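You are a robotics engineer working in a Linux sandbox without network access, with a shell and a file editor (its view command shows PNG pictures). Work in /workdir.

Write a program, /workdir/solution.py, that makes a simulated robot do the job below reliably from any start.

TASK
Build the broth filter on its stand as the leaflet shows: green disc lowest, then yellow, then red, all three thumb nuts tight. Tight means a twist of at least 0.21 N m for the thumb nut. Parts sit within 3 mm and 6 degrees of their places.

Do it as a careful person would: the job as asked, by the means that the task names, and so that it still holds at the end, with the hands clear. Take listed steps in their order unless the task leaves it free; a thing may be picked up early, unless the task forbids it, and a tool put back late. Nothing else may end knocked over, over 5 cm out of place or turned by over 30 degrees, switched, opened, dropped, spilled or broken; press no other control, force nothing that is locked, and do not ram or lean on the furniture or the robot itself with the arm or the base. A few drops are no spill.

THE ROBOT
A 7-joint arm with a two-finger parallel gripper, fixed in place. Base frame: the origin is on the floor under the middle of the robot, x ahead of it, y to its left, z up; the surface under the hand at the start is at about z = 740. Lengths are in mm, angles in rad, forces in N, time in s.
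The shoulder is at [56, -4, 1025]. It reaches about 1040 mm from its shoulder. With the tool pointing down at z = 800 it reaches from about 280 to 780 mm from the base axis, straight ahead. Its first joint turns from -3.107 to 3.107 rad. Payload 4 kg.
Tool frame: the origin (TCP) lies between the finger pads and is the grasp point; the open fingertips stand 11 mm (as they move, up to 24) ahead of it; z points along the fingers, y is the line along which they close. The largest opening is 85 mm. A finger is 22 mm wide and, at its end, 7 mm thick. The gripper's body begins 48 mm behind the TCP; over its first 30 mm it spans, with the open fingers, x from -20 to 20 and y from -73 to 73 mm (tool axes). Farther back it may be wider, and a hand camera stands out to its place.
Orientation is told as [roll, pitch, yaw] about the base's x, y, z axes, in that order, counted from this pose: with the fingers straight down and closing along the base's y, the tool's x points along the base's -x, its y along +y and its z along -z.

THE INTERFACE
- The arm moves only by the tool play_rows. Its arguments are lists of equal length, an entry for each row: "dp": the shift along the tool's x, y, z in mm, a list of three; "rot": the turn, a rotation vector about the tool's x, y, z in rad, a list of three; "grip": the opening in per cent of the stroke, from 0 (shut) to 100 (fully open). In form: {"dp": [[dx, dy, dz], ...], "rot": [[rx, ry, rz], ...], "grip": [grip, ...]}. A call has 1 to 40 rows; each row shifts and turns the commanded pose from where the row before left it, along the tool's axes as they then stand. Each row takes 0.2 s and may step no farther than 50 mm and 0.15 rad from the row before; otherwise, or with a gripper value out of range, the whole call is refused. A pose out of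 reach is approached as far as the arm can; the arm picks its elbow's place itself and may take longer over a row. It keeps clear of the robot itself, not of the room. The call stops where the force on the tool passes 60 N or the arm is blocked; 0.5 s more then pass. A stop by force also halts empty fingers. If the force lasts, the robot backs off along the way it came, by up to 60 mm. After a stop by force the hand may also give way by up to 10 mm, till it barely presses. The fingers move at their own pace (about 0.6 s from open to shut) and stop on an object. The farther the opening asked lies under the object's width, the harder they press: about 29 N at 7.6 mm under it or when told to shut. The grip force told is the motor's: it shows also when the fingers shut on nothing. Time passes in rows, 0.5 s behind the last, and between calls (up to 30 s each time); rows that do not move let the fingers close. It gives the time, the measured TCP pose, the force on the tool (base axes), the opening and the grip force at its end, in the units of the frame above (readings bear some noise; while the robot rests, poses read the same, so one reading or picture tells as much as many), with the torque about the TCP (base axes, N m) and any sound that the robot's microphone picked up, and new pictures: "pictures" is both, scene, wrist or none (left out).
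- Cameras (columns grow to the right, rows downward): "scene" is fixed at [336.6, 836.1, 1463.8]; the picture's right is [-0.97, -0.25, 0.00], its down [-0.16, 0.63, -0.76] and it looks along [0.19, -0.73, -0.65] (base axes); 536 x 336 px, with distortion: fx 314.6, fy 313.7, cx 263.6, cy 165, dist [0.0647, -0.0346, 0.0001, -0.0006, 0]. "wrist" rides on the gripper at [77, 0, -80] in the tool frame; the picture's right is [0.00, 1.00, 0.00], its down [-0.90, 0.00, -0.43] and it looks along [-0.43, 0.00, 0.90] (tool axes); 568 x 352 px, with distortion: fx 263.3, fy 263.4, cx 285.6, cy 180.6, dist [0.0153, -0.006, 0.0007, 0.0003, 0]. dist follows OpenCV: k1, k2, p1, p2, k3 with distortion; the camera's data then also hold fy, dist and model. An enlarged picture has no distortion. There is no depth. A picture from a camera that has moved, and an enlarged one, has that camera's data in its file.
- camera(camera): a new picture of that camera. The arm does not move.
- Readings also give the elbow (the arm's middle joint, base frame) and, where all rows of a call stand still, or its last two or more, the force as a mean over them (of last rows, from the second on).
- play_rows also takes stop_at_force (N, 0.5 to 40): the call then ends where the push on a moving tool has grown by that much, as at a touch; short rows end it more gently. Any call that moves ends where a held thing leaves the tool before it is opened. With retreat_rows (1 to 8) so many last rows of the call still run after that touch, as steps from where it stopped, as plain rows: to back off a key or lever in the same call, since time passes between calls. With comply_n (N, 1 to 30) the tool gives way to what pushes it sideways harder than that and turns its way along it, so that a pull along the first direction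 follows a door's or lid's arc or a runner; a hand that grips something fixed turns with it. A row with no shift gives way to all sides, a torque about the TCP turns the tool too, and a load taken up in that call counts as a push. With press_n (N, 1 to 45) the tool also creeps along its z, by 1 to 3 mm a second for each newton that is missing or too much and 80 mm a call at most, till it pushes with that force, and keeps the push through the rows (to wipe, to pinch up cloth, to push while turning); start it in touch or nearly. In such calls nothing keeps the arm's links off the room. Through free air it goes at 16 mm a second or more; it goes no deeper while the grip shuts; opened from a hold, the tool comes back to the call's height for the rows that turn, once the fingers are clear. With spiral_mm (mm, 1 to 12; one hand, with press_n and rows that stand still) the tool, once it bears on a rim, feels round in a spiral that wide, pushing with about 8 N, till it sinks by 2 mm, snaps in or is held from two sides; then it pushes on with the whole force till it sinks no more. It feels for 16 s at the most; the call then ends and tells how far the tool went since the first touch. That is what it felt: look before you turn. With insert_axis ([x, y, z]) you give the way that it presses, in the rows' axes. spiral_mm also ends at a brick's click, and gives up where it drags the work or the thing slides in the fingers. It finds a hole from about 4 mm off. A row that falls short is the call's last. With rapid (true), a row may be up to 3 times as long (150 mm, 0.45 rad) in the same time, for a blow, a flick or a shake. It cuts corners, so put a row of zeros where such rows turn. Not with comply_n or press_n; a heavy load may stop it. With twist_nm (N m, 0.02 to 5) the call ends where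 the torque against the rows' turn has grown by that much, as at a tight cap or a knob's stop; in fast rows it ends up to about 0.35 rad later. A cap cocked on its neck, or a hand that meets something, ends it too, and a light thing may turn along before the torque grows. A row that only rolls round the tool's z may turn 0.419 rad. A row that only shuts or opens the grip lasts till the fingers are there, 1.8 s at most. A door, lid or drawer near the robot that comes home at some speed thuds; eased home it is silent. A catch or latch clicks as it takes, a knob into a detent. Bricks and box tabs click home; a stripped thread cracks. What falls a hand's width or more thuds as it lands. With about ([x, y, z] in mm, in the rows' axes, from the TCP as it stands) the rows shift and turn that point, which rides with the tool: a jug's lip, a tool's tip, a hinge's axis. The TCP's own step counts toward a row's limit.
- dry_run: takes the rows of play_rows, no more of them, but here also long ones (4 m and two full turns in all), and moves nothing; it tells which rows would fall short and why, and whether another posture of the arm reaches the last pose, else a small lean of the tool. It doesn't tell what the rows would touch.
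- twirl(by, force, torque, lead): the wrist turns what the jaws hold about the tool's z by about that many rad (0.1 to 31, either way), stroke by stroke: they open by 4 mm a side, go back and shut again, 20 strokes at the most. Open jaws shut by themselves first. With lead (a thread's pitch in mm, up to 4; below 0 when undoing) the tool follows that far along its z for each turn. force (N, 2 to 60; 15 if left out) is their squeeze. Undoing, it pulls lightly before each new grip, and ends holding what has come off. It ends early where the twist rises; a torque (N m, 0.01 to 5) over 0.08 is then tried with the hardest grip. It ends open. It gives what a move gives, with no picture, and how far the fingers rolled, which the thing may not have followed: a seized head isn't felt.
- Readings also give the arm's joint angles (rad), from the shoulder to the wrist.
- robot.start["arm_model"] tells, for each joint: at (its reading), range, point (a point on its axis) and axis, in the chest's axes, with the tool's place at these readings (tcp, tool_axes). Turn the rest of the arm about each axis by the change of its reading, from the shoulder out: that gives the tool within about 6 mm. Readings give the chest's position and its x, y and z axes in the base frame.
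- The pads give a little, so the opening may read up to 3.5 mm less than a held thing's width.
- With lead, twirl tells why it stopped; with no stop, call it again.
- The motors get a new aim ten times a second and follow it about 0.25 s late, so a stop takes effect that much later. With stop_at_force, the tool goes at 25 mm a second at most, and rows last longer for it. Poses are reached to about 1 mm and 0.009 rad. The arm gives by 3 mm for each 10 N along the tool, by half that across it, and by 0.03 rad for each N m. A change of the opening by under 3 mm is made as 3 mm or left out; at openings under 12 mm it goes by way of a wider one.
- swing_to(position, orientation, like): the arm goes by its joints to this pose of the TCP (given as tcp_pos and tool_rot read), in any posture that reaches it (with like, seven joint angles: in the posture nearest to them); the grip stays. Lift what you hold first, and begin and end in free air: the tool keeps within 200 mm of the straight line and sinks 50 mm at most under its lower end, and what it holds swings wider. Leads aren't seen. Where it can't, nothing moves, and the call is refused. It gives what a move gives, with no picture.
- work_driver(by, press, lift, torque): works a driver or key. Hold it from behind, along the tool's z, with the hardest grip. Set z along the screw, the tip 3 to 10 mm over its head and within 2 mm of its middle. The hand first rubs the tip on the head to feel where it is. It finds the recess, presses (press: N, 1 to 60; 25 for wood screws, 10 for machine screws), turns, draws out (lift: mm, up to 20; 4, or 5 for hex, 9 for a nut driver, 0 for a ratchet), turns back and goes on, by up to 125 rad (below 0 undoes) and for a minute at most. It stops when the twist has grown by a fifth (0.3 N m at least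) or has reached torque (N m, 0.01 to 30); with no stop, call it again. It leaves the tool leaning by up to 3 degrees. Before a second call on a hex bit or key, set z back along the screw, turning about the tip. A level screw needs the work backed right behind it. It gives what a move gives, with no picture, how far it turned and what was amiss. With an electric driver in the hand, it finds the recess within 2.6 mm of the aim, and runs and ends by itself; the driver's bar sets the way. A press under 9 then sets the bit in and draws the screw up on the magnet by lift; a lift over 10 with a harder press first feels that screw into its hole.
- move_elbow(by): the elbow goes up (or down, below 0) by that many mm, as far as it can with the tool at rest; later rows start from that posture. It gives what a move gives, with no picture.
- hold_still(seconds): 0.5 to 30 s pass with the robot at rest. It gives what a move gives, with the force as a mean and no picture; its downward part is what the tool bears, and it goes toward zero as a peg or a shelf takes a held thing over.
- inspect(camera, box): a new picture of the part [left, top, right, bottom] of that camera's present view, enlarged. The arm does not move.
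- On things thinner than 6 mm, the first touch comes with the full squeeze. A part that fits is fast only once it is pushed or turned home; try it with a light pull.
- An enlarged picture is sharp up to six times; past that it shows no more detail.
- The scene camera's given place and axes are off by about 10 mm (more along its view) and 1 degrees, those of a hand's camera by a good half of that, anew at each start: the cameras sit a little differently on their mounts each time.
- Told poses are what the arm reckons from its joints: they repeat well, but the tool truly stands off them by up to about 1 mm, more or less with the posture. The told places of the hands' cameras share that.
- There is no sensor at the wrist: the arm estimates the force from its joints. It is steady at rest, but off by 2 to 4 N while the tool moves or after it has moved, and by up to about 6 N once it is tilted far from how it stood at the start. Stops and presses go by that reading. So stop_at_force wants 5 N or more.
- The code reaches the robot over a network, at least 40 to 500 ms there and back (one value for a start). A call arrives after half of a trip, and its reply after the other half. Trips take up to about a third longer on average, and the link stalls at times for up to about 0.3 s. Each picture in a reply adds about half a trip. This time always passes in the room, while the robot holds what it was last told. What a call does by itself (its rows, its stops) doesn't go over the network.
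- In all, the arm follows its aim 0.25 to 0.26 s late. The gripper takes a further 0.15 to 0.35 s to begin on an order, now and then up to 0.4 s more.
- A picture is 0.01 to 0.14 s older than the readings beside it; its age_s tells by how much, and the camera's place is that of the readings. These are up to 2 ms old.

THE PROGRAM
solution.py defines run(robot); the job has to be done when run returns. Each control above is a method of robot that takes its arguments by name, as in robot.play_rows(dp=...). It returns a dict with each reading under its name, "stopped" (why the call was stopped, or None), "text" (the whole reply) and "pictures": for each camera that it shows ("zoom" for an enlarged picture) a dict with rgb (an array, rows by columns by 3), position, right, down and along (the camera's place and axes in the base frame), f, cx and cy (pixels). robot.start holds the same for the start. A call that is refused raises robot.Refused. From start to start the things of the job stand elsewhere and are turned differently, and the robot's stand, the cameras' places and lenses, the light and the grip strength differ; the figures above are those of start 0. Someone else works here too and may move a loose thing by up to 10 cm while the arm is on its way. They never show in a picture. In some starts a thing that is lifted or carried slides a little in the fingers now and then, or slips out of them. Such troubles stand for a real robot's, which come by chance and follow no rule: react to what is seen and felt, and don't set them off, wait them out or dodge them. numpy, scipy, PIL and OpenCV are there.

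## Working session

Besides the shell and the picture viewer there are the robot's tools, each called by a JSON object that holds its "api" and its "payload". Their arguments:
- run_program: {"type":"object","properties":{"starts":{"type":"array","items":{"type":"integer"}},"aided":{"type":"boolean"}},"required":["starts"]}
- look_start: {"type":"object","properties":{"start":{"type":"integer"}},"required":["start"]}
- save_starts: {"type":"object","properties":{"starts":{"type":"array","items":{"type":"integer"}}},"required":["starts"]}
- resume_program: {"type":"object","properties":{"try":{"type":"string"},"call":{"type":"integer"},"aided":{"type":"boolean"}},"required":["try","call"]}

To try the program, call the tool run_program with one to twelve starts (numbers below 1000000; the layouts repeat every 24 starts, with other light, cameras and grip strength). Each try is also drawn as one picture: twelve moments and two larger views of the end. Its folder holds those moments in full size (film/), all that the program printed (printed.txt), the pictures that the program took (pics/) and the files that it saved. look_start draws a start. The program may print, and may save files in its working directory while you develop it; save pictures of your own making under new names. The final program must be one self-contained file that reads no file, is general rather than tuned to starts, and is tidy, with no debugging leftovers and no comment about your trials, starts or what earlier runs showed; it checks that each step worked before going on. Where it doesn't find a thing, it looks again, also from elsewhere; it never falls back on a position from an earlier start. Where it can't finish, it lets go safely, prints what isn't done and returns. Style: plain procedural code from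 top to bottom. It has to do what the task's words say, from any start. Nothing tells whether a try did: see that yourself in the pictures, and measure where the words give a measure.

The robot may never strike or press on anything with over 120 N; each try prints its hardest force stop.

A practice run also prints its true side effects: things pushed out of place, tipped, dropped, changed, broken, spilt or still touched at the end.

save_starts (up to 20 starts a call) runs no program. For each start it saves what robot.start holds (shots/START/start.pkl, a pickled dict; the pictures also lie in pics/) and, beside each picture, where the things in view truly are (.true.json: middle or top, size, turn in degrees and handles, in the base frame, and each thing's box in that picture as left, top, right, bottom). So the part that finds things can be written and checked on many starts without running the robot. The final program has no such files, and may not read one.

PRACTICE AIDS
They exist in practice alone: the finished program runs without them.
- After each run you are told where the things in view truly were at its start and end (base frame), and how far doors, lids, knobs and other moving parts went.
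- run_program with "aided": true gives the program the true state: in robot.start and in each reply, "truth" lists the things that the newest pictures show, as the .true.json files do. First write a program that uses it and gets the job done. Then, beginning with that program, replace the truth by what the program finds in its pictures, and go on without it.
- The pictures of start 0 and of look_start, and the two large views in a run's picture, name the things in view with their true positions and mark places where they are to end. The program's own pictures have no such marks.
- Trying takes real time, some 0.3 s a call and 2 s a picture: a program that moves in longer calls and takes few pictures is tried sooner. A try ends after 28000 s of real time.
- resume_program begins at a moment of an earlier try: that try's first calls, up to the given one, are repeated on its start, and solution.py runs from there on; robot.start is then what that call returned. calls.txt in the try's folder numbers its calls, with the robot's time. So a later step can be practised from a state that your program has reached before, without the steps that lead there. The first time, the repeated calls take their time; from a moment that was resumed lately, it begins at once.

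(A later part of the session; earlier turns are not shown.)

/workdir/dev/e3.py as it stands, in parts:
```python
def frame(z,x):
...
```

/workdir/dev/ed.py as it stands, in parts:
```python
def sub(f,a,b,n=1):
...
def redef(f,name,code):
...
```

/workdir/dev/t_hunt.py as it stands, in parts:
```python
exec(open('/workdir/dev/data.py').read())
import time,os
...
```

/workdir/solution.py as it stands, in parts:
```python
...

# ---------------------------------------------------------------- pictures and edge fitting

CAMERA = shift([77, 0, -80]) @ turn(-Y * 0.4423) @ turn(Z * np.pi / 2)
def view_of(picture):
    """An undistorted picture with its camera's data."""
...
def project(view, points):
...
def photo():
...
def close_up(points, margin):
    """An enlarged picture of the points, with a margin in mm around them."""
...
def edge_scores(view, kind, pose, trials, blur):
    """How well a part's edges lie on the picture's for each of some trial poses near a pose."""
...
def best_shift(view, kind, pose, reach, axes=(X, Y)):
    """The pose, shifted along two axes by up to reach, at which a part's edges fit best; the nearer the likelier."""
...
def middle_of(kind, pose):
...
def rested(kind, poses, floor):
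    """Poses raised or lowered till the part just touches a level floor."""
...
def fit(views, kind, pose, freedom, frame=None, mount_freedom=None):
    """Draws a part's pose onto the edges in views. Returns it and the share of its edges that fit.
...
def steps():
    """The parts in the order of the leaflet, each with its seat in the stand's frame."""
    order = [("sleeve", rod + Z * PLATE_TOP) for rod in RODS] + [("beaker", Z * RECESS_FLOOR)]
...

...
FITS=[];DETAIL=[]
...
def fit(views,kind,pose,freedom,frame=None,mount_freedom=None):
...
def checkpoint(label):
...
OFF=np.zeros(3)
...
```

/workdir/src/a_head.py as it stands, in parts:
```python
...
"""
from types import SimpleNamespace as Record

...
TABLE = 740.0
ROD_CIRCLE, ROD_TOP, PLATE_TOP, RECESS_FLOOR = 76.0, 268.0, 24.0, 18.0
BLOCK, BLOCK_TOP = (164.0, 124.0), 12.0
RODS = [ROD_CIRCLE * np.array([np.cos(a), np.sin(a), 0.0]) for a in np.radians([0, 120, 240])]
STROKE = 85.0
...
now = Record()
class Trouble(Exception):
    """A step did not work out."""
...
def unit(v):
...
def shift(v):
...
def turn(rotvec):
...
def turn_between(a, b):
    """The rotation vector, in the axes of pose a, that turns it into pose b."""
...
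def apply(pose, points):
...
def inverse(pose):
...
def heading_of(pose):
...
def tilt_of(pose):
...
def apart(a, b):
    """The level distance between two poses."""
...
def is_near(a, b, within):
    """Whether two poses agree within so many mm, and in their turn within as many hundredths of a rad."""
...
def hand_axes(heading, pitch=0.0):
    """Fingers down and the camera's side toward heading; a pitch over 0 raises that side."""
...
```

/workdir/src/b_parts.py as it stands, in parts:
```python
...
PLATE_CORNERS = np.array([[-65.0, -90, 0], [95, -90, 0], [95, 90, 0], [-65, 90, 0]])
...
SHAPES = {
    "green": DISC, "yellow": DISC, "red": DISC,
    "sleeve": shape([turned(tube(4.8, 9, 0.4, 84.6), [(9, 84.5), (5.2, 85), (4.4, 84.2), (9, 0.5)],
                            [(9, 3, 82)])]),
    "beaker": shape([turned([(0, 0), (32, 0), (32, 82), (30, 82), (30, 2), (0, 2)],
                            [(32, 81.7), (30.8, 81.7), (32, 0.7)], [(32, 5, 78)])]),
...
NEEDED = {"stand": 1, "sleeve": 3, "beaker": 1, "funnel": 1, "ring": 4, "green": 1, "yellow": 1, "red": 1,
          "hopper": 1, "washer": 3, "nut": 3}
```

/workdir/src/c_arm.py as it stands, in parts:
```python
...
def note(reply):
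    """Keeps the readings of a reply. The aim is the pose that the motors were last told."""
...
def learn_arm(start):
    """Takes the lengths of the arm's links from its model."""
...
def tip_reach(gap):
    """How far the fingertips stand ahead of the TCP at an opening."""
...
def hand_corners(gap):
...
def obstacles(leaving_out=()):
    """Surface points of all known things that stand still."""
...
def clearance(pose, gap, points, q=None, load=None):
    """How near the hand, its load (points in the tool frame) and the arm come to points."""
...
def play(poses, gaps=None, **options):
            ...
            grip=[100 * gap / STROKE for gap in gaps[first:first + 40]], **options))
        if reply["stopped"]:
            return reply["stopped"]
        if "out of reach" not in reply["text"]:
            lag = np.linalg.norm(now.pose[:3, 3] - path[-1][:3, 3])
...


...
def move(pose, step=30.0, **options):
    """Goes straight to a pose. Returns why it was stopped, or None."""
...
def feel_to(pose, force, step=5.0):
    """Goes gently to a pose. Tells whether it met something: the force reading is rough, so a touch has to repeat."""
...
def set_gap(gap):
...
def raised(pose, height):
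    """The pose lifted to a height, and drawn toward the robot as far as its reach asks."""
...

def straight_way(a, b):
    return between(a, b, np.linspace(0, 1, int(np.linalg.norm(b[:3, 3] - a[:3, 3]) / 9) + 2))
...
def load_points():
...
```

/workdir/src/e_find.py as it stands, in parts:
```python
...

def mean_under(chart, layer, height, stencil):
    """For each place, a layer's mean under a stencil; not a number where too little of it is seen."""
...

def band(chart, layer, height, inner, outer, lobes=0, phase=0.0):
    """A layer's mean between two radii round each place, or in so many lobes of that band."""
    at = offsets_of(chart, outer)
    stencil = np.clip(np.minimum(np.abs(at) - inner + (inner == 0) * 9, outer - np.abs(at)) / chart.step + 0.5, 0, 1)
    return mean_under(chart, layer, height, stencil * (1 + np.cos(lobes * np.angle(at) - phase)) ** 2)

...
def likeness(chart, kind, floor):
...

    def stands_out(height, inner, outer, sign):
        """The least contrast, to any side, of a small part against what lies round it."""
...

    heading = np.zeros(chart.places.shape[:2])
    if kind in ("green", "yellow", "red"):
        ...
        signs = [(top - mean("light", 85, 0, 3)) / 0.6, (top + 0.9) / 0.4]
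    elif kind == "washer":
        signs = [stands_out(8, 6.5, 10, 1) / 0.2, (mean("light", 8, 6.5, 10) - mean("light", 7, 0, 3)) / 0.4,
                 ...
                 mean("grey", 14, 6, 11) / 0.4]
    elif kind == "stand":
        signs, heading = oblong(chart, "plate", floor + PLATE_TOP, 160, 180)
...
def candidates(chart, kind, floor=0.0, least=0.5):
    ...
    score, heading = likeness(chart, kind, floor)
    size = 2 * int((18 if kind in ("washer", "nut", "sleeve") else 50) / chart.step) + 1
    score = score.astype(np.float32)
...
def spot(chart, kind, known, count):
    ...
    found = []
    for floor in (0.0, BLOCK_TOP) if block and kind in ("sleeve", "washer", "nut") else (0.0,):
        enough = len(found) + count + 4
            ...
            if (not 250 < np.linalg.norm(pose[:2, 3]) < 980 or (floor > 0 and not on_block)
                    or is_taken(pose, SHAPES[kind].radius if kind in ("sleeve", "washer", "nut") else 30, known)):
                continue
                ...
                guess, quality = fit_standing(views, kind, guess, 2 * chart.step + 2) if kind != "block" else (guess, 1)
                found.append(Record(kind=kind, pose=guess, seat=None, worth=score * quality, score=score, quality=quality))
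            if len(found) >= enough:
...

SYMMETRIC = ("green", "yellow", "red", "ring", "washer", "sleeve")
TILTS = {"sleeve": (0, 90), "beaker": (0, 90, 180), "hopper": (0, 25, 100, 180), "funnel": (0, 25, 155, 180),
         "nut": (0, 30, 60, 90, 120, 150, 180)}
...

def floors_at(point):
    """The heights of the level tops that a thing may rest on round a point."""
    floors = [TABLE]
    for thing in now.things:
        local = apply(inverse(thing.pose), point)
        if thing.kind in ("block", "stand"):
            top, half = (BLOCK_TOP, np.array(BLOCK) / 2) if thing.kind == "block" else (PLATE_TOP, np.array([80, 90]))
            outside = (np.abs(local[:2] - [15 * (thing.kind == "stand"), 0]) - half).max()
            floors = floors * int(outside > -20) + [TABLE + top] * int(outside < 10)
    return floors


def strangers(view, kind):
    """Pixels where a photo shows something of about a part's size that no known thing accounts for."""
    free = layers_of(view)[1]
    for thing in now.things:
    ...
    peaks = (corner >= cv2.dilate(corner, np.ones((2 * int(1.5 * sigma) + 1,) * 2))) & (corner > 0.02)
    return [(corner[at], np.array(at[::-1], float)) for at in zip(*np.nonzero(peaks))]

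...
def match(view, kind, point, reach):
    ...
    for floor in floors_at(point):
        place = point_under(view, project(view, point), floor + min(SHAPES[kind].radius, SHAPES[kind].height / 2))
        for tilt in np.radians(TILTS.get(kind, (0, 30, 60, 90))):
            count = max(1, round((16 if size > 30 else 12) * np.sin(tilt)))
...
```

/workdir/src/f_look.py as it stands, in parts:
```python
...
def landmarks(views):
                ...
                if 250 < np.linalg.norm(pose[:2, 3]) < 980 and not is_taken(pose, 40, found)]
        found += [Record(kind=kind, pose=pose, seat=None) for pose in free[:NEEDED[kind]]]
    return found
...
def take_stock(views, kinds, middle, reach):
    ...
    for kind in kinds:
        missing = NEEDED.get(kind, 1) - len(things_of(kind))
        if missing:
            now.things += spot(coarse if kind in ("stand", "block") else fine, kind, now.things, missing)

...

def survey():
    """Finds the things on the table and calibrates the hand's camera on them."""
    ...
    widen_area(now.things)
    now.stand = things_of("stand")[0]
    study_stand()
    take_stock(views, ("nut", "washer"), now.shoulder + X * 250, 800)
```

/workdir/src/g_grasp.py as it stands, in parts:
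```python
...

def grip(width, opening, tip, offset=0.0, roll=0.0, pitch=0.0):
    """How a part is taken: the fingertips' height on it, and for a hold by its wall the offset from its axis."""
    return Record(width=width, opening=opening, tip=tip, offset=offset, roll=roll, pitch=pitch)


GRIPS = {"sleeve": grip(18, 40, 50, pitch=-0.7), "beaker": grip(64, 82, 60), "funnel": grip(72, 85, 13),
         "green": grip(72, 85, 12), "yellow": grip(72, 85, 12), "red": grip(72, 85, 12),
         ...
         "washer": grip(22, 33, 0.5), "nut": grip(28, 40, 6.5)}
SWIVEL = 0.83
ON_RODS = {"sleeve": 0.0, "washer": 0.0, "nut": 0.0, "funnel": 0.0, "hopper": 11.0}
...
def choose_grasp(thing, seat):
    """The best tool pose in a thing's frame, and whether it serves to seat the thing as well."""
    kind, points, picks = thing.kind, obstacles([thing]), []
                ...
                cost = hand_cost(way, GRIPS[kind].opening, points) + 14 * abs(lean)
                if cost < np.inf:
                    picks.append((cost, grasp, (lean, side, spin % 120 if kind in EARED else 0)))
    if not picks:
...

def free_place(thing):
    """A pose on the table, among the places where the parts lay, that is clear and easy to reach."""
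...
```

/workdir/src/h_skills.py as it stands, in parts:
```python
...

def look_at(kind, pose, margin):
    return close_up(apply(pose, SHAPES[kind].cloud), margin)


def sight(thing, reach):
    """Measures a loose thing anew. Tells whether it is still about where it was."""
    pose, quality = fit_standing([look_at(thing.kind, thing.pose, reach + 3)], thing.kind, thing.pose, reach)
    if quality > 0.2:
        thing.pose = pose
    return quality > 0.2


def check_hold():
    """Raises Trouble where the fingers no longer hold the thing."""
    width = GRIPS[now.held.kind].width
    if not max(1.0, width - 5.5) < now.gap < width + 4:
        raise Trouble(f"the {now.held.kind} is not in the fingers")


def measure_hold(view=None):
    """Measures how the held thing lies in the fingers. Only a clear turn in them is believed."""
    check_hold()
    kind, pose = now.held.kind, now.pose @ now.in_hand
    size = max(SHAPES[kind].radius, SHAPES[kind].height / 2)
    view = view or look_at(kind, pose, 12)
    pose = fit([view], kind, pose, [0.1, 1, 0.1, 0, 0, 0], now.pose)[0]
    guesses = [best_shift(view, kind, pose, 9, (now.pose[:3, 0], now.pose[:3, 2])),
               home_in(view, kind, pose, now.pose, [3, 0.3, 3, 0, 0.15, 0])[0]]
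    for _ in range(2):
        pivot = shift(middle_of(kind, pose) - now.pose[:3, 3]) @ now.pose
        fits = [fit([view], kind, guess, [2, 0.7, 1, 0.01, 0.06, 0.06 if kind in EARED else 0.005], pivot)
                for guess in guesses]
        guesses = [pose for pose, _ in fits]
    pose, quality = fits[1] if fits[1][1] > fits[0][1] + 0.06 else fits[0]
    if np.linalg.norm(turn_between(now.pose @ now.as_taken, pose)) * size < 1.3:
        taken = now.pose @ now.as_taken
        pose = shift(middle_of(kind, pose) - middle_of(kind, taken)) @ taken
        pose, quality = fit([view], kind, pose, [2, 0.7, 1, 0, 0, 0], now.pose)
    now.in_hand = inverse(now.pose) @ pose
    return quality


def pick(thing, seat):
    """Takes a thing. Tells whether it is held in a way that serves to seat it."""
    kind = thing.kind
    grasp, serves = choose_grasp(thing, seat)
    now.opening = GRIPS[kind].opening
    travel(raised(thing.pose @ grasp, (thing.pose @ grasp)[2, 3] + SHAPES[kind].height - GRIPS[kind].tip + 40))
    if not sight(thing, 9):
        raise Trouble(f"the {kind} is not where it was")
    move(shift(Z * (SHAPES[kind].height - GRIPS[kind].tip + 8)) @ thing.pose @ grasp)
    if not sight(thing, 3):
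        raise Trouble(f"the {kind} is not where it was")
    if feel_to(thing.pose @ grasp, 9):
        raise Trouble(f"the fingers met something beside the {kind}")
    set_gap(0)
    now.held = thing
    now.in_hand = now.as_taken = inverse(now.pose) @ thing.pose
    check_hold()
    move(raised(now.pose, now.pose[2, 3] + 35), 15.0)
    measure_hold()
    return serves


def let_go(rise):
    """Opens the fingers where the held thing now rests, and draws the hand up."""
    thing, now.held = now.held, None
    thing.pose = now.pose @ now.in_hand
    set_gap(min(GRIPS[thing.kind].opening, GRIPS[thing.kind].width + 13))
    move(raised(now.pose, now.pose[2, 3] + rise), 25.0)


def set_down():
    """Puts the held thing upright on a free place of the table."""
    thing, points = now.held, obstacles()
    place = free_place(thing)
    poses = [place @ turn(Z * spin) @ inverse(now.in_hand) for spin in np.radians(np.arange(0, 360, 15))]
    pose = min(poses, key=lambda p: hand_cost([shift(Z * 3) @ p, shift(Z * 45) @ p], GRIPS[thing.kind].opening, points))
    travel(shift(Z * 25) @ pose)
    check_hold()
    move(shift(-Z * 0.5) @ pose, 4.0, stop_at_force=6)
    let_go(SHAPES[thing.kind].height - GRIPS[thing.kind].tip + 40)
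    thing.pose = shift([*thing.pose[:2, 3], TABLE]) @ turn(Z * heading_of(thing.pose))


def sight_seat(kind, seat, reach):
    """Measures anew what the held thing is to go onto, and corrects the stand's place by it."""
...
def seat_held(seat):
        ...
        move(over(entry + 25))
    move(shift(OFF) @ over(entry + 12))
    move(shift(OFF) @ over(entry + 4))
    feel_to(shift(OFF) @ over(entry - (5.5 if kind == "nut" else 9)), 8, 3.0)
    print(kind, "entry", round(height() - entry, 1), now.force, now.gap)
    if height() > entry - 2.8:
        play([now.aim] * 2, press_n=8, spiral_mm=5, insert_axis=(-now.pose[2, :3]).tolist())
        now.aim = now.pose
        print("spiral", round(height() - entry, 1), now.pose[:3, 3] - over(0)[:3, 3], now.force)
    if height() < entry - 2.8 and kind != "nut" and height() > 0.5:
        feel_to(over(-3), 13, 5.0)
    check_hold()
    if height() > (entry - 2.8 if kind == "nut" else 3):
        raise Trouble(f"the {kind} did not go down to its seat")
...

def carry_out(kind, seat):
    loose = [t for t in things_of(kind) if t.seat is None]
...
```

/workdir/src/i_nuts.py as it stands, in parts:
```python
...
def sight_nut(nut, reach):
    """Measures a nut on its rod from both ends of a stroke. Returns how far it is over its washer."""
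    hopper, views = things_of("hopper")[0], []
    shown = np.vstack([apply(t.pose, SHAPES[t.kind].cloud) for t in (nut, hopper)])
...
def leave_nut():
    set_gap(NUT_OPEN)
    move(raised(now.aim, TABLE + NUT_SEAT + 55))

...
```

View /tmp/m.png

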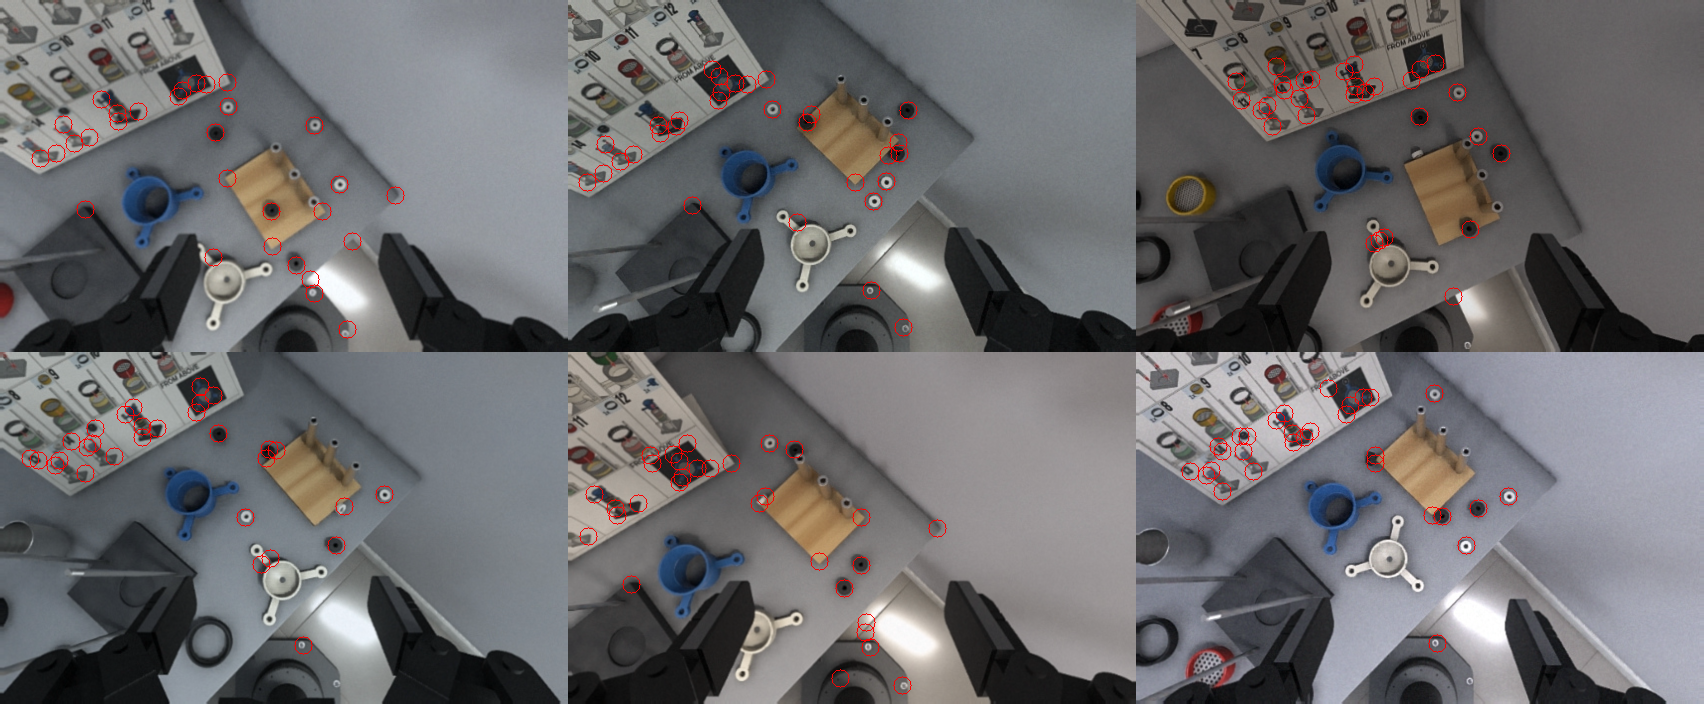

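```bash
cd /workdir && cat > /tmp/ed3.py <<'E'
import sys,re;sys.path.insert(0,'/workdir/dev')
from ed import *
# ---- find
s=open('/workdir/src/e_find.py').read()
i=s.index('    def stands_out(');j=s.index('    heading = np.zeros(chart.places')
s=s[:i]+s[j:]
i=s.index('    elif kind == "washer":');j=s.index('    elif kind == "stand":')
s=s[:i]+s[j:]
s=s.replace('(18 if kind in ("washer", "nut", "sleeve") else 50)','(18 if kind == "sleeve" else 50)')
s=s.replace('if block and kind in ("sleeve", "washer", "nut") else','if block and kind == "sleeve" else')
s=s.replace('SHAPES[kind].radius if kind in ("sleeve", "washer", "nut") else 30','9 if kind == "sleeve" else 30')
s=s.replace('''def band(chart, layer, height, inner, outer, lobes=0, phase=0.0):
    """A layer's mean between two radii round each place, or in so many lobes of that band."""''','''def band(chart, layer, height, inner, outer):
    """A layer's mean between two radii round each place."""''').replace('stencil * (1 + np.cos(lobes * np.angle(at) - phase)) ** 2)','stencil)')
s=s.replace('Record(kind=kind, pose=guess, seat=None, worth=score * quality, score=score, quality=quality)','loose(kind, guess, worth=score * quality)')
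open('/workdir/src/e_find.py','w').write(s)
sub('b_parts.py','EARED =','SYMMETRIC = ("green", "yellow", "red", "ring", "washer", "sleeve")\nEARED =')
sub('e_find.py','SYMMETRIC = ("green", "yellow", "red", "ring", "washer", "sleeve")\n','')
open('/workdir/src/b_parts.py','a').write('''

def loose(kind, pose, **more):
    """A thing that lies about. One that is built in also has a seat, which is its pose in the stand's frame."""
    return Record(kind=kind, pose=pose, seat=None, misses=0, **more)


def things_of(kind):
    return [thing for thing in now.things if thing.kind == kind]


def forget(thing):
    """Drops a thing from the known ones and notes where to look for it."""
    now.things = [other for other in now.things if other is not thing]
    now.last_seen[thing.kind] = thing.pose[:3, 3] * [1, 1, 0] + Z * TABLE
''')
redef('f_look.py','things_of','')
sub('f_look.py','Record(kind=kind, pose=pose, seat=None)','loose(kind, pose)')
redef('e_find.py','floors_at','''
def floors_at(point):
    """The heights of the level tops that a thing may rest on round a point."""
    if point[2] > TABLE + 70:
        return [point[2]]
    floors = [TABLE]
    for thing in things_of("block") + things_of("stand"):
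        local = apply(inverse(thing.pose), point)[:2]
        if thing.kind == "block":
            top, outside = BLOCK_TOP, (np.abs(local) - np.array(BLOCK) / 2).max()
        else:
            top, outside = PLATE_TOP, (np.abs(local - PLATE_CORNERS.mean(0)[:2]) - [80, 90]).max()
        floors = floors * int(outside > -24) + [TABLE + top] * int(outside < 12)
    return floors
''')
sub('e_find.py','''    """Pixels where a photo shows something of about a part's size that no known thing accounts for."""''','''    """Places where a photo shows something of a part's size that no known thing accounts for, with a score."""''')
sub('e_find.py','''    return [(corner[at], np.array(at[::-1], float)) for at in zip(*np.nonzero(peaks))]''','''    alone = corner - 0.9 * cv2.GaussianBlur(corner, (0, 0), 4 * sigma)
    found = []
    for at in zip(*np.nonzero(peaks)):
        point = point_under(view, np.array(at[::-1], float), TABLE + 0.4 * size_of(kind))
        outside = (now.area[:, :2] @ point[:2] + now.area[:, 2]).max()
        if outside < 190 and 240 < np.linalg.norm(point[:2]) < 1000:
            found.append((alone[at] * (1 - max(0, outside) / 500), point))
    return sorted(found, key=lambda one: -one[0])''')
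sub('e_find.py','''        place = point_under(view, project(view, point), floor + min(SHAPES[kind].radius, SHAPES[kind].height / 2))
''','''        place = point_under(view, project(view, point), floor + 0.4 * size) if point[2] > floor else point
''')
# ---- look
sub('f_look.py','''    take_stock(views, ("nut", "washer"), now.shoulder + X * 250, 800)
''','''    for block in things_of("block"):
        for pose in outlooks(block.pose[:3, 3], (400, 460), 1, TABLE + 200):
            search_from(pose, ("washer", "nut"), 0.17)
''')
sub('f_look.py','''    now.stand = things_of("stand")[0]
    study_stand()
''','''    if not things_of("stand"):
        raise Trouble("the stand was not found")
    now.stand = things_of("stand")[0]
    study_stand()
''')
sub('f_look.py','def survey():','''def look_at(kind, pose, margin):
    return close_up(apply(pose, SHAPES[kind].cloud), margin)


def missing(kind):
    return NEEDED.get(kind, 1) - len(things_of(kind))


def proposals(view, kind, least):
    """Where a photo may show a missing part, likeliest first."""
    places = [point for score, point in strangers(view, kind) if score > least][:14 if size_of(kind) < 30 else 6]
    if kind in BIG:
        chart = chart_of([view], point_under(view, view.centre, TABLE), 400, 2.0)
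        places = [middle_of(kind, thing.pose) for thing in spot(chart, kind, now.things, 2)] + places
    return places


def confirm(thing, first):
    """Looks at a find from a second side and fits it to both views. Tells whether they agree."""
    kind, pose, level = thing.kind, thing.pose, abs(thing.pose[2, 2]) > 0.9999
    second = look_at(kind, pose, 12)
    pose = best_shift(second, kind, pose, 5)
    tilting = 0 if level else 0.1
    for _ in range(3):
        pose = fit([first, second], kind, pose, [3, 3, 2, tilting, tilting, 0.1], shift(middle_of(kind, pose)))[0]
    thing.pose = shift(Z * (thing.pose[2, 3] - pose[2, 3]) * (level and pose[2, 3] < TABLE + 70)) @ pose
    return min(edge_scores(view, kind, pose, pose[None], 0.4)[0] for view in (first, second)) > 0.36


def search_from(pose, kinds, least, places=()):
    """Adds the missing things of some kinds that are seen from a pose and then again from another side."""
    travel(pose)
    view, finds = photo(), []
    table = np.median(np.log(view.rgb[::4, ::4].reshape(-1, 3) + 6.0), axis=0)
    for point in list(places) + proposals(view, kinds[0], least):
        wanted = [kind for kind in kinds if missing(kind) > sum(thing.kind == kind for thing, _ in finds)]
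        if wanted and not any(np.linalg.norm(middle_of(t.kind, t.pose) - point) < size_of(t.kind) for t, _ in finds):
            reach = 6 + 0.6 * size_of(wanted[0])
            zoom = close_up(point[None], reach + size_of(wanted[0]) + 6)
            matches = [(kind, *match(zoom, kind, point, reach)) for kind in wanted]
            matches = [m for m in matches if m[2] > 0.45 and has_its_colour(view, m[0], m[1], table)
                       and not is_known(m[0], m[1], now.things + [thing for thing, _ in finds])]
            if matches:
                finds.append((loose(*max(matches, key=lambda m: m[2])[:2]), zoom))
    if finds:
        middle = np.mean([thing.pose[:3, 3] for thing, _ in finds], axis=0)
        others = outlooks(middle, (400, 460, 340), 4, TABLE + 200) or [pose]
        travel(max(others, key=lambda other: min(np.linalg.norm((other @ CAMERA - pose @ CAMERA)[:3, 3]), 220)
                   - 20 * np.linalg.norm(turn_between(pose, other))))
        found = [thing for thing, zoom in finds if confirm(thing, zoom)]
        now.things += found
        widen_area(found)


def is_known(kind, pose, things):
    return any(np.linalg.norm(middle_of(kind, pose) - middle_of(t.kind, t.pose)) < 14 for t in things if t.kind in NEEDED)


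def hunt(kind, far):
    """Looks for a missing part round where it was last seen, and if far is set over all the table."""
    near = now.last_seen.get(kind, (things_of("block") + [now.stand])[0].pose[:3, 3])
    grid = np.stack(np.meshgrid(np.arange(-700, 900, 200.0), np.arange(-800, 900, 200.0), [TABLE]), -1).reshape(-1, 3)
    grid = grid[cKDTree(now.spread).query(grid[:, :2])[0] < 120]
    targets = [near] + sorted(grid, key=lambda point: np.linalg.norm(point - near)) * far
    tops = [middle_of(t.kind, t.pose)[2] + SHAPES[t.kind].height / 2 for t in now.things
            if t.seat is not None and apart(t.pose, now.stand.pose) < 20]
    places = [now.stand.pose[:3, 3] * [1, 1, 0] + Z * (max(tops) - 3)] if tops and kind in BIG else []
    before = missing(kind)
    for number, target in enumerate(targets):
        on_stand = places if number == 0 and apart(shift(near), now.stand.pose) < 130 else []
        for pose in outlooks(target, (400, 460, 340), 1 if number else 3, TABLE + 200):
            search_from(pose, (kind,), 0.08 if size_of(kind) < 30 else 0.015, on_stand)
            if missing(kind) < before:
                return True
    return False


def find_stand():
    """Measures the stand anew, and looks for it round its place if it has been moved."""
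    try:
        return study_stand()
    except Trouble:
        views = []
    for pose in outlooks(now.stand.pose[:3, 3], (520, 480), 3, TABLE + 340):
        travel(pose)
        views.append(photo())
    for view in views:
        view.covers = []
    for found in spot(chart_of(views, now.stand.pose[:3, 3], 300, 5.0), "stand", [], 1):
        set_stand(found.pose)
    study_stand()


def survey():''')
sub('f_look.py','''        missing = NEEDED.get(kind, 1) - len(things_of(kind))
        if missing:
            now.things += spot(coarse if kind in ("stand", "block") else fine, kind, now.things, missing)''','''        if missing(kind):
            now.things += spot(coarse if kind in ("stand", "block") else fine, kind, now.things, missing(kind))''')
# ---- arm
sub('c_arm.py','''        if reply["stopped"]:
            return reply["stopped"]
''','''        if now.held is not None:
            check_hold()
        if reply["stopped"]:
            return reply["stopped"]
''')
sub('c_arm.py','def straight_way(','''def rise(by, step=30.0):
    """Goes up by so much, or by as much of it as the arm can."""
    for share in (1, 0.8, 0.6, 0.4):
        pose = raised(now.aim, now.aim[2, 3] + by * share)
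        if pose is not None:
            return move(pose, step)
    return move(shift(Z * by / 2) @ now.aim, step)


def straight_way(''')
sub('i_nuts.py','''    move(raised(now.aim, TABLE + NUT_SEAT + 55))''','''    rise(26)''')
# ---- grasp
sub('g_grasp.py','''def grip(width, opening, tip, offset=0.0, roll=0.0, pitch=0.0):
    """How a part is taken: the fingertips' height on it, and for a hold by its wall the offset from its axis."""
    return Record(width=width, opening=opening, tip=tip, offset=offset, roll=roll, pitch=pitch)''','''def grip(width, opening, tip, waist, offset=0.0, roll=0.0, pitch=0.0):
    """How a part is taken: the heights on it of the fingertips and of the pinch, and for a wall its radius."""
    return Record(width=width, opening=opening, tip=tip, waist=waist, offset=offset, roll=roll, pitch=pitch)''')
s=open('/workdir/src/g_grasp.py').read()
i=s.index('GRIPS = {');j=s.index('SWIVEL =')
s=s[:i]+'''GRIPS = {"sleeve": grip(18, 40, 50, 60, pitch=-0.7), "beaker": grip(64, 82, 60, 60), "funnel": grip(72, 85, 13, 19),
         "green": grip(72, 85, 12, 15), "yellow": grip(72, 85, 12, 15), "red": grip(72, 85, 12, 15),
         "ring": grip(6.5, 22, 11.6, 13, offset=38.2), "hopper": grip(5, 22, 37, 46, offset=35.1, roll=0.245),
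         "washer": grip(22, 33, 0.5, 4), "nut": grip(28, 40, 6.5, 10.5)}
'''+s[j:]
open('/workdir/src/g_grasp.py','w').write(s)
sub('g_grasp.py','''    """The best tool pose in a thing's frame, and whether it serves to seat the thing as well."""''','''    """The best tool pose in an upright thing's frame, and whether it serves to seat the thing as well."""''')
sub('g_grasp.py','''                if cost < np.inf:
                    picks''','''                cost += sum(8 for tried in thing.tried if is_near(grasp, tried, 40))
                if cost < np.inf:
                    picks''')
sub('b_parts.py','misses=0','tried=[]')
sub('g_grasp.py','def free_place(','''def righting_grasp(thing):
    """The best tool pose, in the frame of a thing that does not stand upright, for setting it upright."""
    kind, hold, points, picks = thing.kind, GRIPS[thing.kind], obstacles([thing]), []
    own = apply(thing.pose, SHAPES[kind].cloud)
    for pose in [thing.pose] + [flipped(kind, thing.pose)] * int(kind in SYMMETRIC and tilt_of(thing.pose) > 1.2):
        axis, over = pose[:3, 2], tilt_of(pose) > 2.8
        waist = apply(pose, Z * (SHAPES[kind].height - hold.waist if over and hold.waist > 30 else hold.waist))
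        for heading in np.arctan2(axis[1], axis[0]) + np.arange(0, 2 * np.pi, np.pi / 8 if over else np.pi):
            for pitch, side in product(np.arange(-1.05, 1.1, 0.15), (1, -1) if hold.offset else (0,)):
                axes = hand_axes(heading, pitch)
                lean = np.arccos(np.clip(-axes[:3, 2] @ axis, -1, 1))
                for depth, aside in product((8, 5, 2.5), (0, 4, -4, 7, -7)):
                    tool = shift(waist) @ axes @ shift([aside, side * hold.offset, depth - tip_reach(hold.width)])
                    cost = (6 * pitch ** 2 + 6 * min(lean, 1) ** 2 + 25 * max(0, lean - 0.8) + 25 / depth ** 2
                            + aside ** 2 / 16 + sum(8 for tried in thing.tried if is_near(pose @ tried, tool, 20)))
                    picks.append((cost, tool, pose))
    best = (np.inf, None, None)
    for cost, tool, pose in sorted(picks, key=lambda pick: pick[0]):
        way = [tool @ shift(-Z * back) for back in (0, 12, 30)]
        if cost < best[0] and min(clearance(step, hold.opening, own) for step in way) > 1:
            best = min(best, (cost + hand_cost(way, hold.opening, points), tool, pose), key=lambda pick: pick[0])
    if best[1] is None:
        raise Trouble(f"the {kind} cannot be reached as it lies")
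    thing.pose = best[2]
    return inverse(thing.pose) @ best[1]


def putting_down(place):
    """The tool's pose that puts the held thing on a place of the table, as nearly upright as the hand allows."""
    kind, points, options = now.held.kind, obstacles(), []
    for spin in np.radians(np.arange(0, 360, 15)):
        upright = turn(Z * spin) @ inverse(now.in_hand)
        lean = np.pi - tilt_of(upright)
        for allowed in {min(lean, most) for most in (0.6, 0.8, 0.95, 1.1)}:
            pose = turn(unit(np.cross(upright[:3, 2], -Z)) * (lean - allowed)) @ upright
            part = pose @ now.in_hand
            pose = rested(kind, shift(place[:3, 3] - middle_of(kind, part)) @ part, TABLE) @ inverse(now.in_hand)
            corners = np.vstack([hand_corners(GRIPS[kind].width), hand_corners(GRIPS[kind].opening)])
            drop = max(0, TABLE + 0.5 - apply(pose, corners)[:, 2].min())
            pose = shift(Z * drop) @ pose
            cost = hand_cost([pose, shift(Z * 45) @ pose], GRIPS[kind].opening, points)
            options.append((cost + 60 * (lean - allowed) + drop, pose))
    cost, pose = min(options, key=lambda option: option[0])
    if cost == np.inf:
        raise Trouble(f"the {kind} cannot be put down")
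    return pose


def free_place(''')
sub('a_head.py','from types','from itertools import product\nfrom types')
# ---- skills
for f in('look_at','carry_out'): redef('h_skills.py',f,'')
redef('h_skills.py','sight','''
def sight(thing, reach):
    """Measures a loose thing anew. Tells whether it is still about where it was."""
    kind, view = thing.kind, look_at(thing.kind, thing.pose, reach + 3)
    pose, quality = fit_standing([view], kind, thing.pose, reach)
    if quality > 0.2:
        thing.pose = pose
    return quality > 0.2
''')
redef('h_skills.py','check_hold','''
def check_hold():
    """Raises Trouble where the fingers no longer hold the thing."""
    thing, width = now.held, GRIPS[now.held.kind].width
    if not max(1.0, width - 5.5) < now.gap < width + 5:
        now.held, thing.pose = None, now.pose @ now.in_hand
        forget(thing)
        raise Trouble(f"the {thing.kind} is not in the fingers")
''')
redef('h_skills.py','pick','''
def pick(thing, seat):
    """Takes a thing. Tells whether it is held in a way that serves to seat it."""
    kind, hold = thing.kind, GRIPS[thing.kind]
    if tilt_of(thing.pose) < 0.25:
        grasp, serves = choose_grasp(thing, seat)
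        back = Z * (SHAPES[kind].height - hold.tip + 8)
    else:
        grasp, serves = righting_grasp(thing), False
        back = -(thing.pose @ grasp)[:3, 2] * (30 if size_of(kind) < 30 or hold.offset else 50)
    thing.tried.append(grasp)
    now.opening = hold.opening
    near = shift(back) @ thing.pose @ grasp
    over = raised(near, near[2, 3] + 32)
    travel(near if over is None else over)
    for reach in (min(20, 3 + 0.5 * size_of(kind)), 3):
        if not sight(thing, reach):
            forget(thing)
            raise Trouble(f"the {kind} is not where it was")
        if reach > 3:
            move(shift(back) @ thing.pose @ grasp)
    if feel_to(thing.pose @ grasp, 9) and not is_near(now.pose, thing.pose @ grasp, 2):
        move(shift(back) @ now.aim)
        raise Trouble(f"the fingers met something beside the {kind}")
    set_gap(0)
    now.held = thing
    now.in_hand = now.as_taken = inverse(now.pose) @ thing.pose
    check_hold()
    if kind == "sleeve" and abs(thing.pose[2, 3] - TABLE - BLOCK_TOP) < 4:
        now.things.append(loose("peg", thing.pose))
    rise(35, 15.0)
    measure_hold()
    return serves
''')
redef('h_skills.py','let_go','''
def let_go():
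    """Opens the fingers where the held thing now rests, and draws the hand up."""
    thing, hold, now.held = now.held, GRIPS[now.held.kind], None
    thing.pose, thing.tried = now.pose @ now.in_hand, []
    set_gap(min(hold.opening, hold.width + 13))
    rise(SHAPES[thing.kind].height - hold.tip + 25, 25.0)
''')
redef('h_skills.py','set_down','''
def set_down():
    """Puts the held thing on a free place of the table, upright if the hold allows."""
    thing = now.held
    place = free_place(thing)
    travel(shift(Z * 30) @ putting_down(place))
    measure_hold()
    move(shift(Z * 8) @ putting_down(place))
    feel_to(shift(-Z * 0.5) @ putting_down(place), 7, 4.0)
    let_go()
    if tilt_of(thing.pose) > 0.5:
        forget(thing)
    thing.pose = shift([*middle_of(thing.kind, thing.pose)[:2], TABLE]) @ turn(Z * heading_of(thing.pose))
''')
sub('h_skills.py','''    if quality > 0.2:
        set_stand(pose @ inverse(local))
    return quality''','''    if quality < 0.15:
        raise Trouble("the stand is not where it was")
    set_stand(pose @ inverse(local))''')
sub('h_skills.py','''    print(kind, "entry", round(height() - entry, 1), now.force, now.gap)
''','')
sub('h_skills.py','''        print("spiral", round(height() - entry, 1), now.pose[:3, 3] - over(0)[:3, 3], now.force)
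''','')
sub('h_skills.py','shift(OFF) @ ','',0)
sub('h_skills.py','''    check_hold()
    if height() > (entry''','''    if height() > (entry''')
s=open('/workdir/src/h_skills.py').read().rstrip('\n')
s+='''


def sits(kind, seat, least):
    """Whether a look shows a part on its seat."""
    place = now.stand.pose @ seat
    view = look_at(kind, place, 8)
    pose, quality = fit([view], kind, best_shift(view, kind, place, 2), [2, 2, 1, 0.03, 0.03, 0])
    off = np.linalg.norm(middle_of(kind, pose) - middle_of(kind, place))
    return quality > least and off < 3 and tilt_of(pose) < 0.04 + 1 / size_of(kind)
'''
open('/workdir/src/h_skills.py','w').write(s)
E
python /tmp/ed3.py
cat > src/z_run.py <<'E'


# ---------------------------------------------------------------- the job

def begin(robot):
    vars(now).clear()
    now.robot, now.things, now.last_seen, now.held, now.in_hand = robot, [], {}, None, None
    now.mount, now.doubt, now.opening = np.eye(4), 10.0, STROKE
    now.spread, now.area = np.zeros((0, 2)), np.array([[1.0, 0, -2000]])
    note(robot.start)
    learn_arm(robot.start)
    now.lens = view_of(robot.start["pictures"]["wrist"])


def steps():
    """The parts in the order of the leaflet, each with its seat in the stand's frame."""
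    order = [("sleeve", rod + Z * PLATE_TOP) for rod in RODS] + [("beaker", Z * RECESS_FLOOR)]
    level = PLATE_TOP + 85
    for kind in ("funnel", "green", "yellow", "red"):
        order += [(kind, Z * level), ("ring", Z * (level + 18.3))]
        level += 29
    order.append(("hopper", Z * level))
    order += [("washer", rod + Z * (level + 21.3)) for rod in RODS] + [("nut", rod + Z * NUT_SEAT) for rod in RODS]
    return [(kind, shift(place)) for kind, place in order]


def back_off():
    """Goes straight up till the hand and its load are over the things near them."""
    points = obstacles()
    near = points[np.linalg.norm(points[:, :2] - now.pose[:2, 3], axis=1) < 110, 2]
    hand = hand_corners(now.gap) if now.held is None else np.vstack([hand_corners(now.gap), load_points()])
    if now.held is None and now.opening == 0:
        set_gap(now.gap + 8)
    rise(max(20, near.max(initial=TABLE + 40) + 20 - apply(now.pose, hand)[:, 2].min()))


def look_again(place):
    """Checks the stand and the loose things round a place, and looks for those that have gone."""
    if apart(place, now.stand.pose) < 200:
        find_stand()
    near = [t for t in now.things if t.kind in GRIPS and t.seat is None and t is not now.held
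            and apart(t.pose, place) < 150]
    for pose in outlooks(place[:3, 3] * [1, 1, 0] + Z * TABLE, (400, 460, 340), 2, TABLE + 200) if near else ():
        if near:
            travel(pose)
            near = [thing for thing in near if not sight(thing, 6)]
    for thing in near:
        forget(thing)
        hunt(thing.kind, False)


def is_in_place(kind, seat, least):
    """Whether a part is seen on its seat from one of two sides."""
    for pose in outlooks(middle_of(kind, now.stand.pose @ seat), (260, 300, 220), 2):
        travel(pose)
        if sits(kind, seat, least):
            return True
    return False


def take(kind, seat):
    """Gets a part of a kind into the fingers, so that it can be seated."""
    for _ in range(5):
        if not any(thing.seat is None for thing in things_of(kind)) and not hunt(kind, True):
            raise Trouble(f"no {kind} was found")
        thing = min((t for t in things_of(kind) if t.seat is None),
                    key=lambda t: apart(t.pose, shift(now.shoulder)) + 300 * len(t.tried))
        if pick(thing, seat):
            return
        set_down()
    raise Trouble(f"the {kind} could not be taken in a way that serves")


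def put(seat):
    """Seats the held thing and checks that it is there."""
    thing, seat = now.held, seat_held(seat)
    if thing.kind == "nut":
        start_nut(seat)
        run_down(thing)
        return leave_nut()
    let_go()
    thing.seat, thing.pose = seat, now.stand.pose @ seat
    if not sits(thing.kind, seat, 0.15) and not is_in_place(thing.kind, seat, 0.15):
        forget(thing)
        raise Trouble(f"the {thing.kind} is not on its seat")


def recover(kind, seat, attempt):
    """Gets clear after a mishap and takes in how things are now. Tells whether the part is in place after all."""
    place = now.pose
    back_off()
    for thing in things_of(kind):
        if thing.seat is not None and apart(thing.seat, seat) < 5 and abs(thing.seat[2, 3] - seat[2, 3]) < 14:
            find_stand()
            return resume_nut(thing)
    if now.held is not None and attempt % 2:
        set_down()
    look_again(place)
    if missing(kind) and apart(place, now.stand.pose @ seat) < 60 and kind != "nut" and is_in_place(kind, seat, 0.3):
        now.things.append(loose(kind, now.stand.pose @ seat))
        now.things[-1].seat = seat
        return True
    return False


def resume_nut(nut):
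    """Goes on with a nut that was started on its rod. Tells whether it is there and has gone down."""
    now.opening = NUT_OPEN
    travel(wrench_pose(nut, -SWIVEL, 22))
    try:
        run_down(nut)
    except Trouble:
        forget(nut)
        return False
    finally:
        leave_nut()
    return True


def carry_out(kind, seat):
    """Does one step of the leaflet, with new attempts after mishaps."""
    for attempt in range(7):
        try:
            if attempt and recover(kind, seat, attempt - 1):
                return
            if now.held is None:
                take(kind, seat)
            return put(seat)
        except Trouble as trouble:
            print(f"{kind}: {trouble}")
    raise Trouble(f"the {kind} could not be put in place")


def persist(task, *arguments):
    """Runs a task, and after a mishap gets clear and runs it again."""
    for _ in range(2):
        try:
            return task(*arguments)
        except Trouble as trouble:
            print(trouble)
            back_off()
            if hasattr(now, "stand") and task is not survey:
                find_stand()
    return task(*arguments)


def withdraw():
    """Puts down what is held and takes the hand clear of everything."""
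    try:
        back_off()
        if now.held is not None:
            set_down()
        travel(overview_pose(azimuth_of(now.pose[:3, 3])))
    except Trouble as trouble:
        print(f"The hand could not be parked: {trouble}")


def run(robot):
    begin(robot)
    left = steps()
    try:
        persist(survey)
        while left:
            carry_out(*left[0])
            left.pop(0)
        persist(tighten)
        print("The filter is built and all three nuts are tight.")
    except (Trouble, robot.Refused) as trouble:
        print(f"Stopped: {trouble}. Not done: {''.join(kind + ', ' for kind, _ in left)}tightening the nuts.")
    withdraw()
E
cat > dev/e10.py <<'E'
# survey + hunts only
_match=match
def match(view,kind,point,reach):
    p,s=_match(view,kind,point,reach);MATCH.append((now.robot.n,kind,point,p,s));return p,s
MATCH=[]
_confirm=confirm
def confirm(thing,first):
    ok=_confirm(thing,first);FITS.append((now.robot.n,'conf',thing.kind,thing.pose,ok,first.told));return ok
def experiment(robot):
    global FITPRINT
    FITPRINT=False
    try:
        begin(robot);survey();print('survey t',now.robot.t,{k:missing(k) for k in NEEDED if missing(k)})
        for k in NEEDED:
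            while missing(k) and hunt(k,True): pass
        print('t',now.robot.t,{k:missing(k) for k in NEEDED if missing(k)},[(t.kind,t.pose[:3,3].round().tolist(),round(np.degrees(tilt_of(t.pose)))) for t in now.things if tilt_of(t.pose)>.1])
    finally:
        checkpoint(0);pickle.dump(MATCH,open('match.pkl','wb'))
E
./build.sh dev dev/e10.py; python -m pyflakes solution.py 2>&1 | head
```

```text
1951 solution.py
python3.13: No module named pyflakes
```

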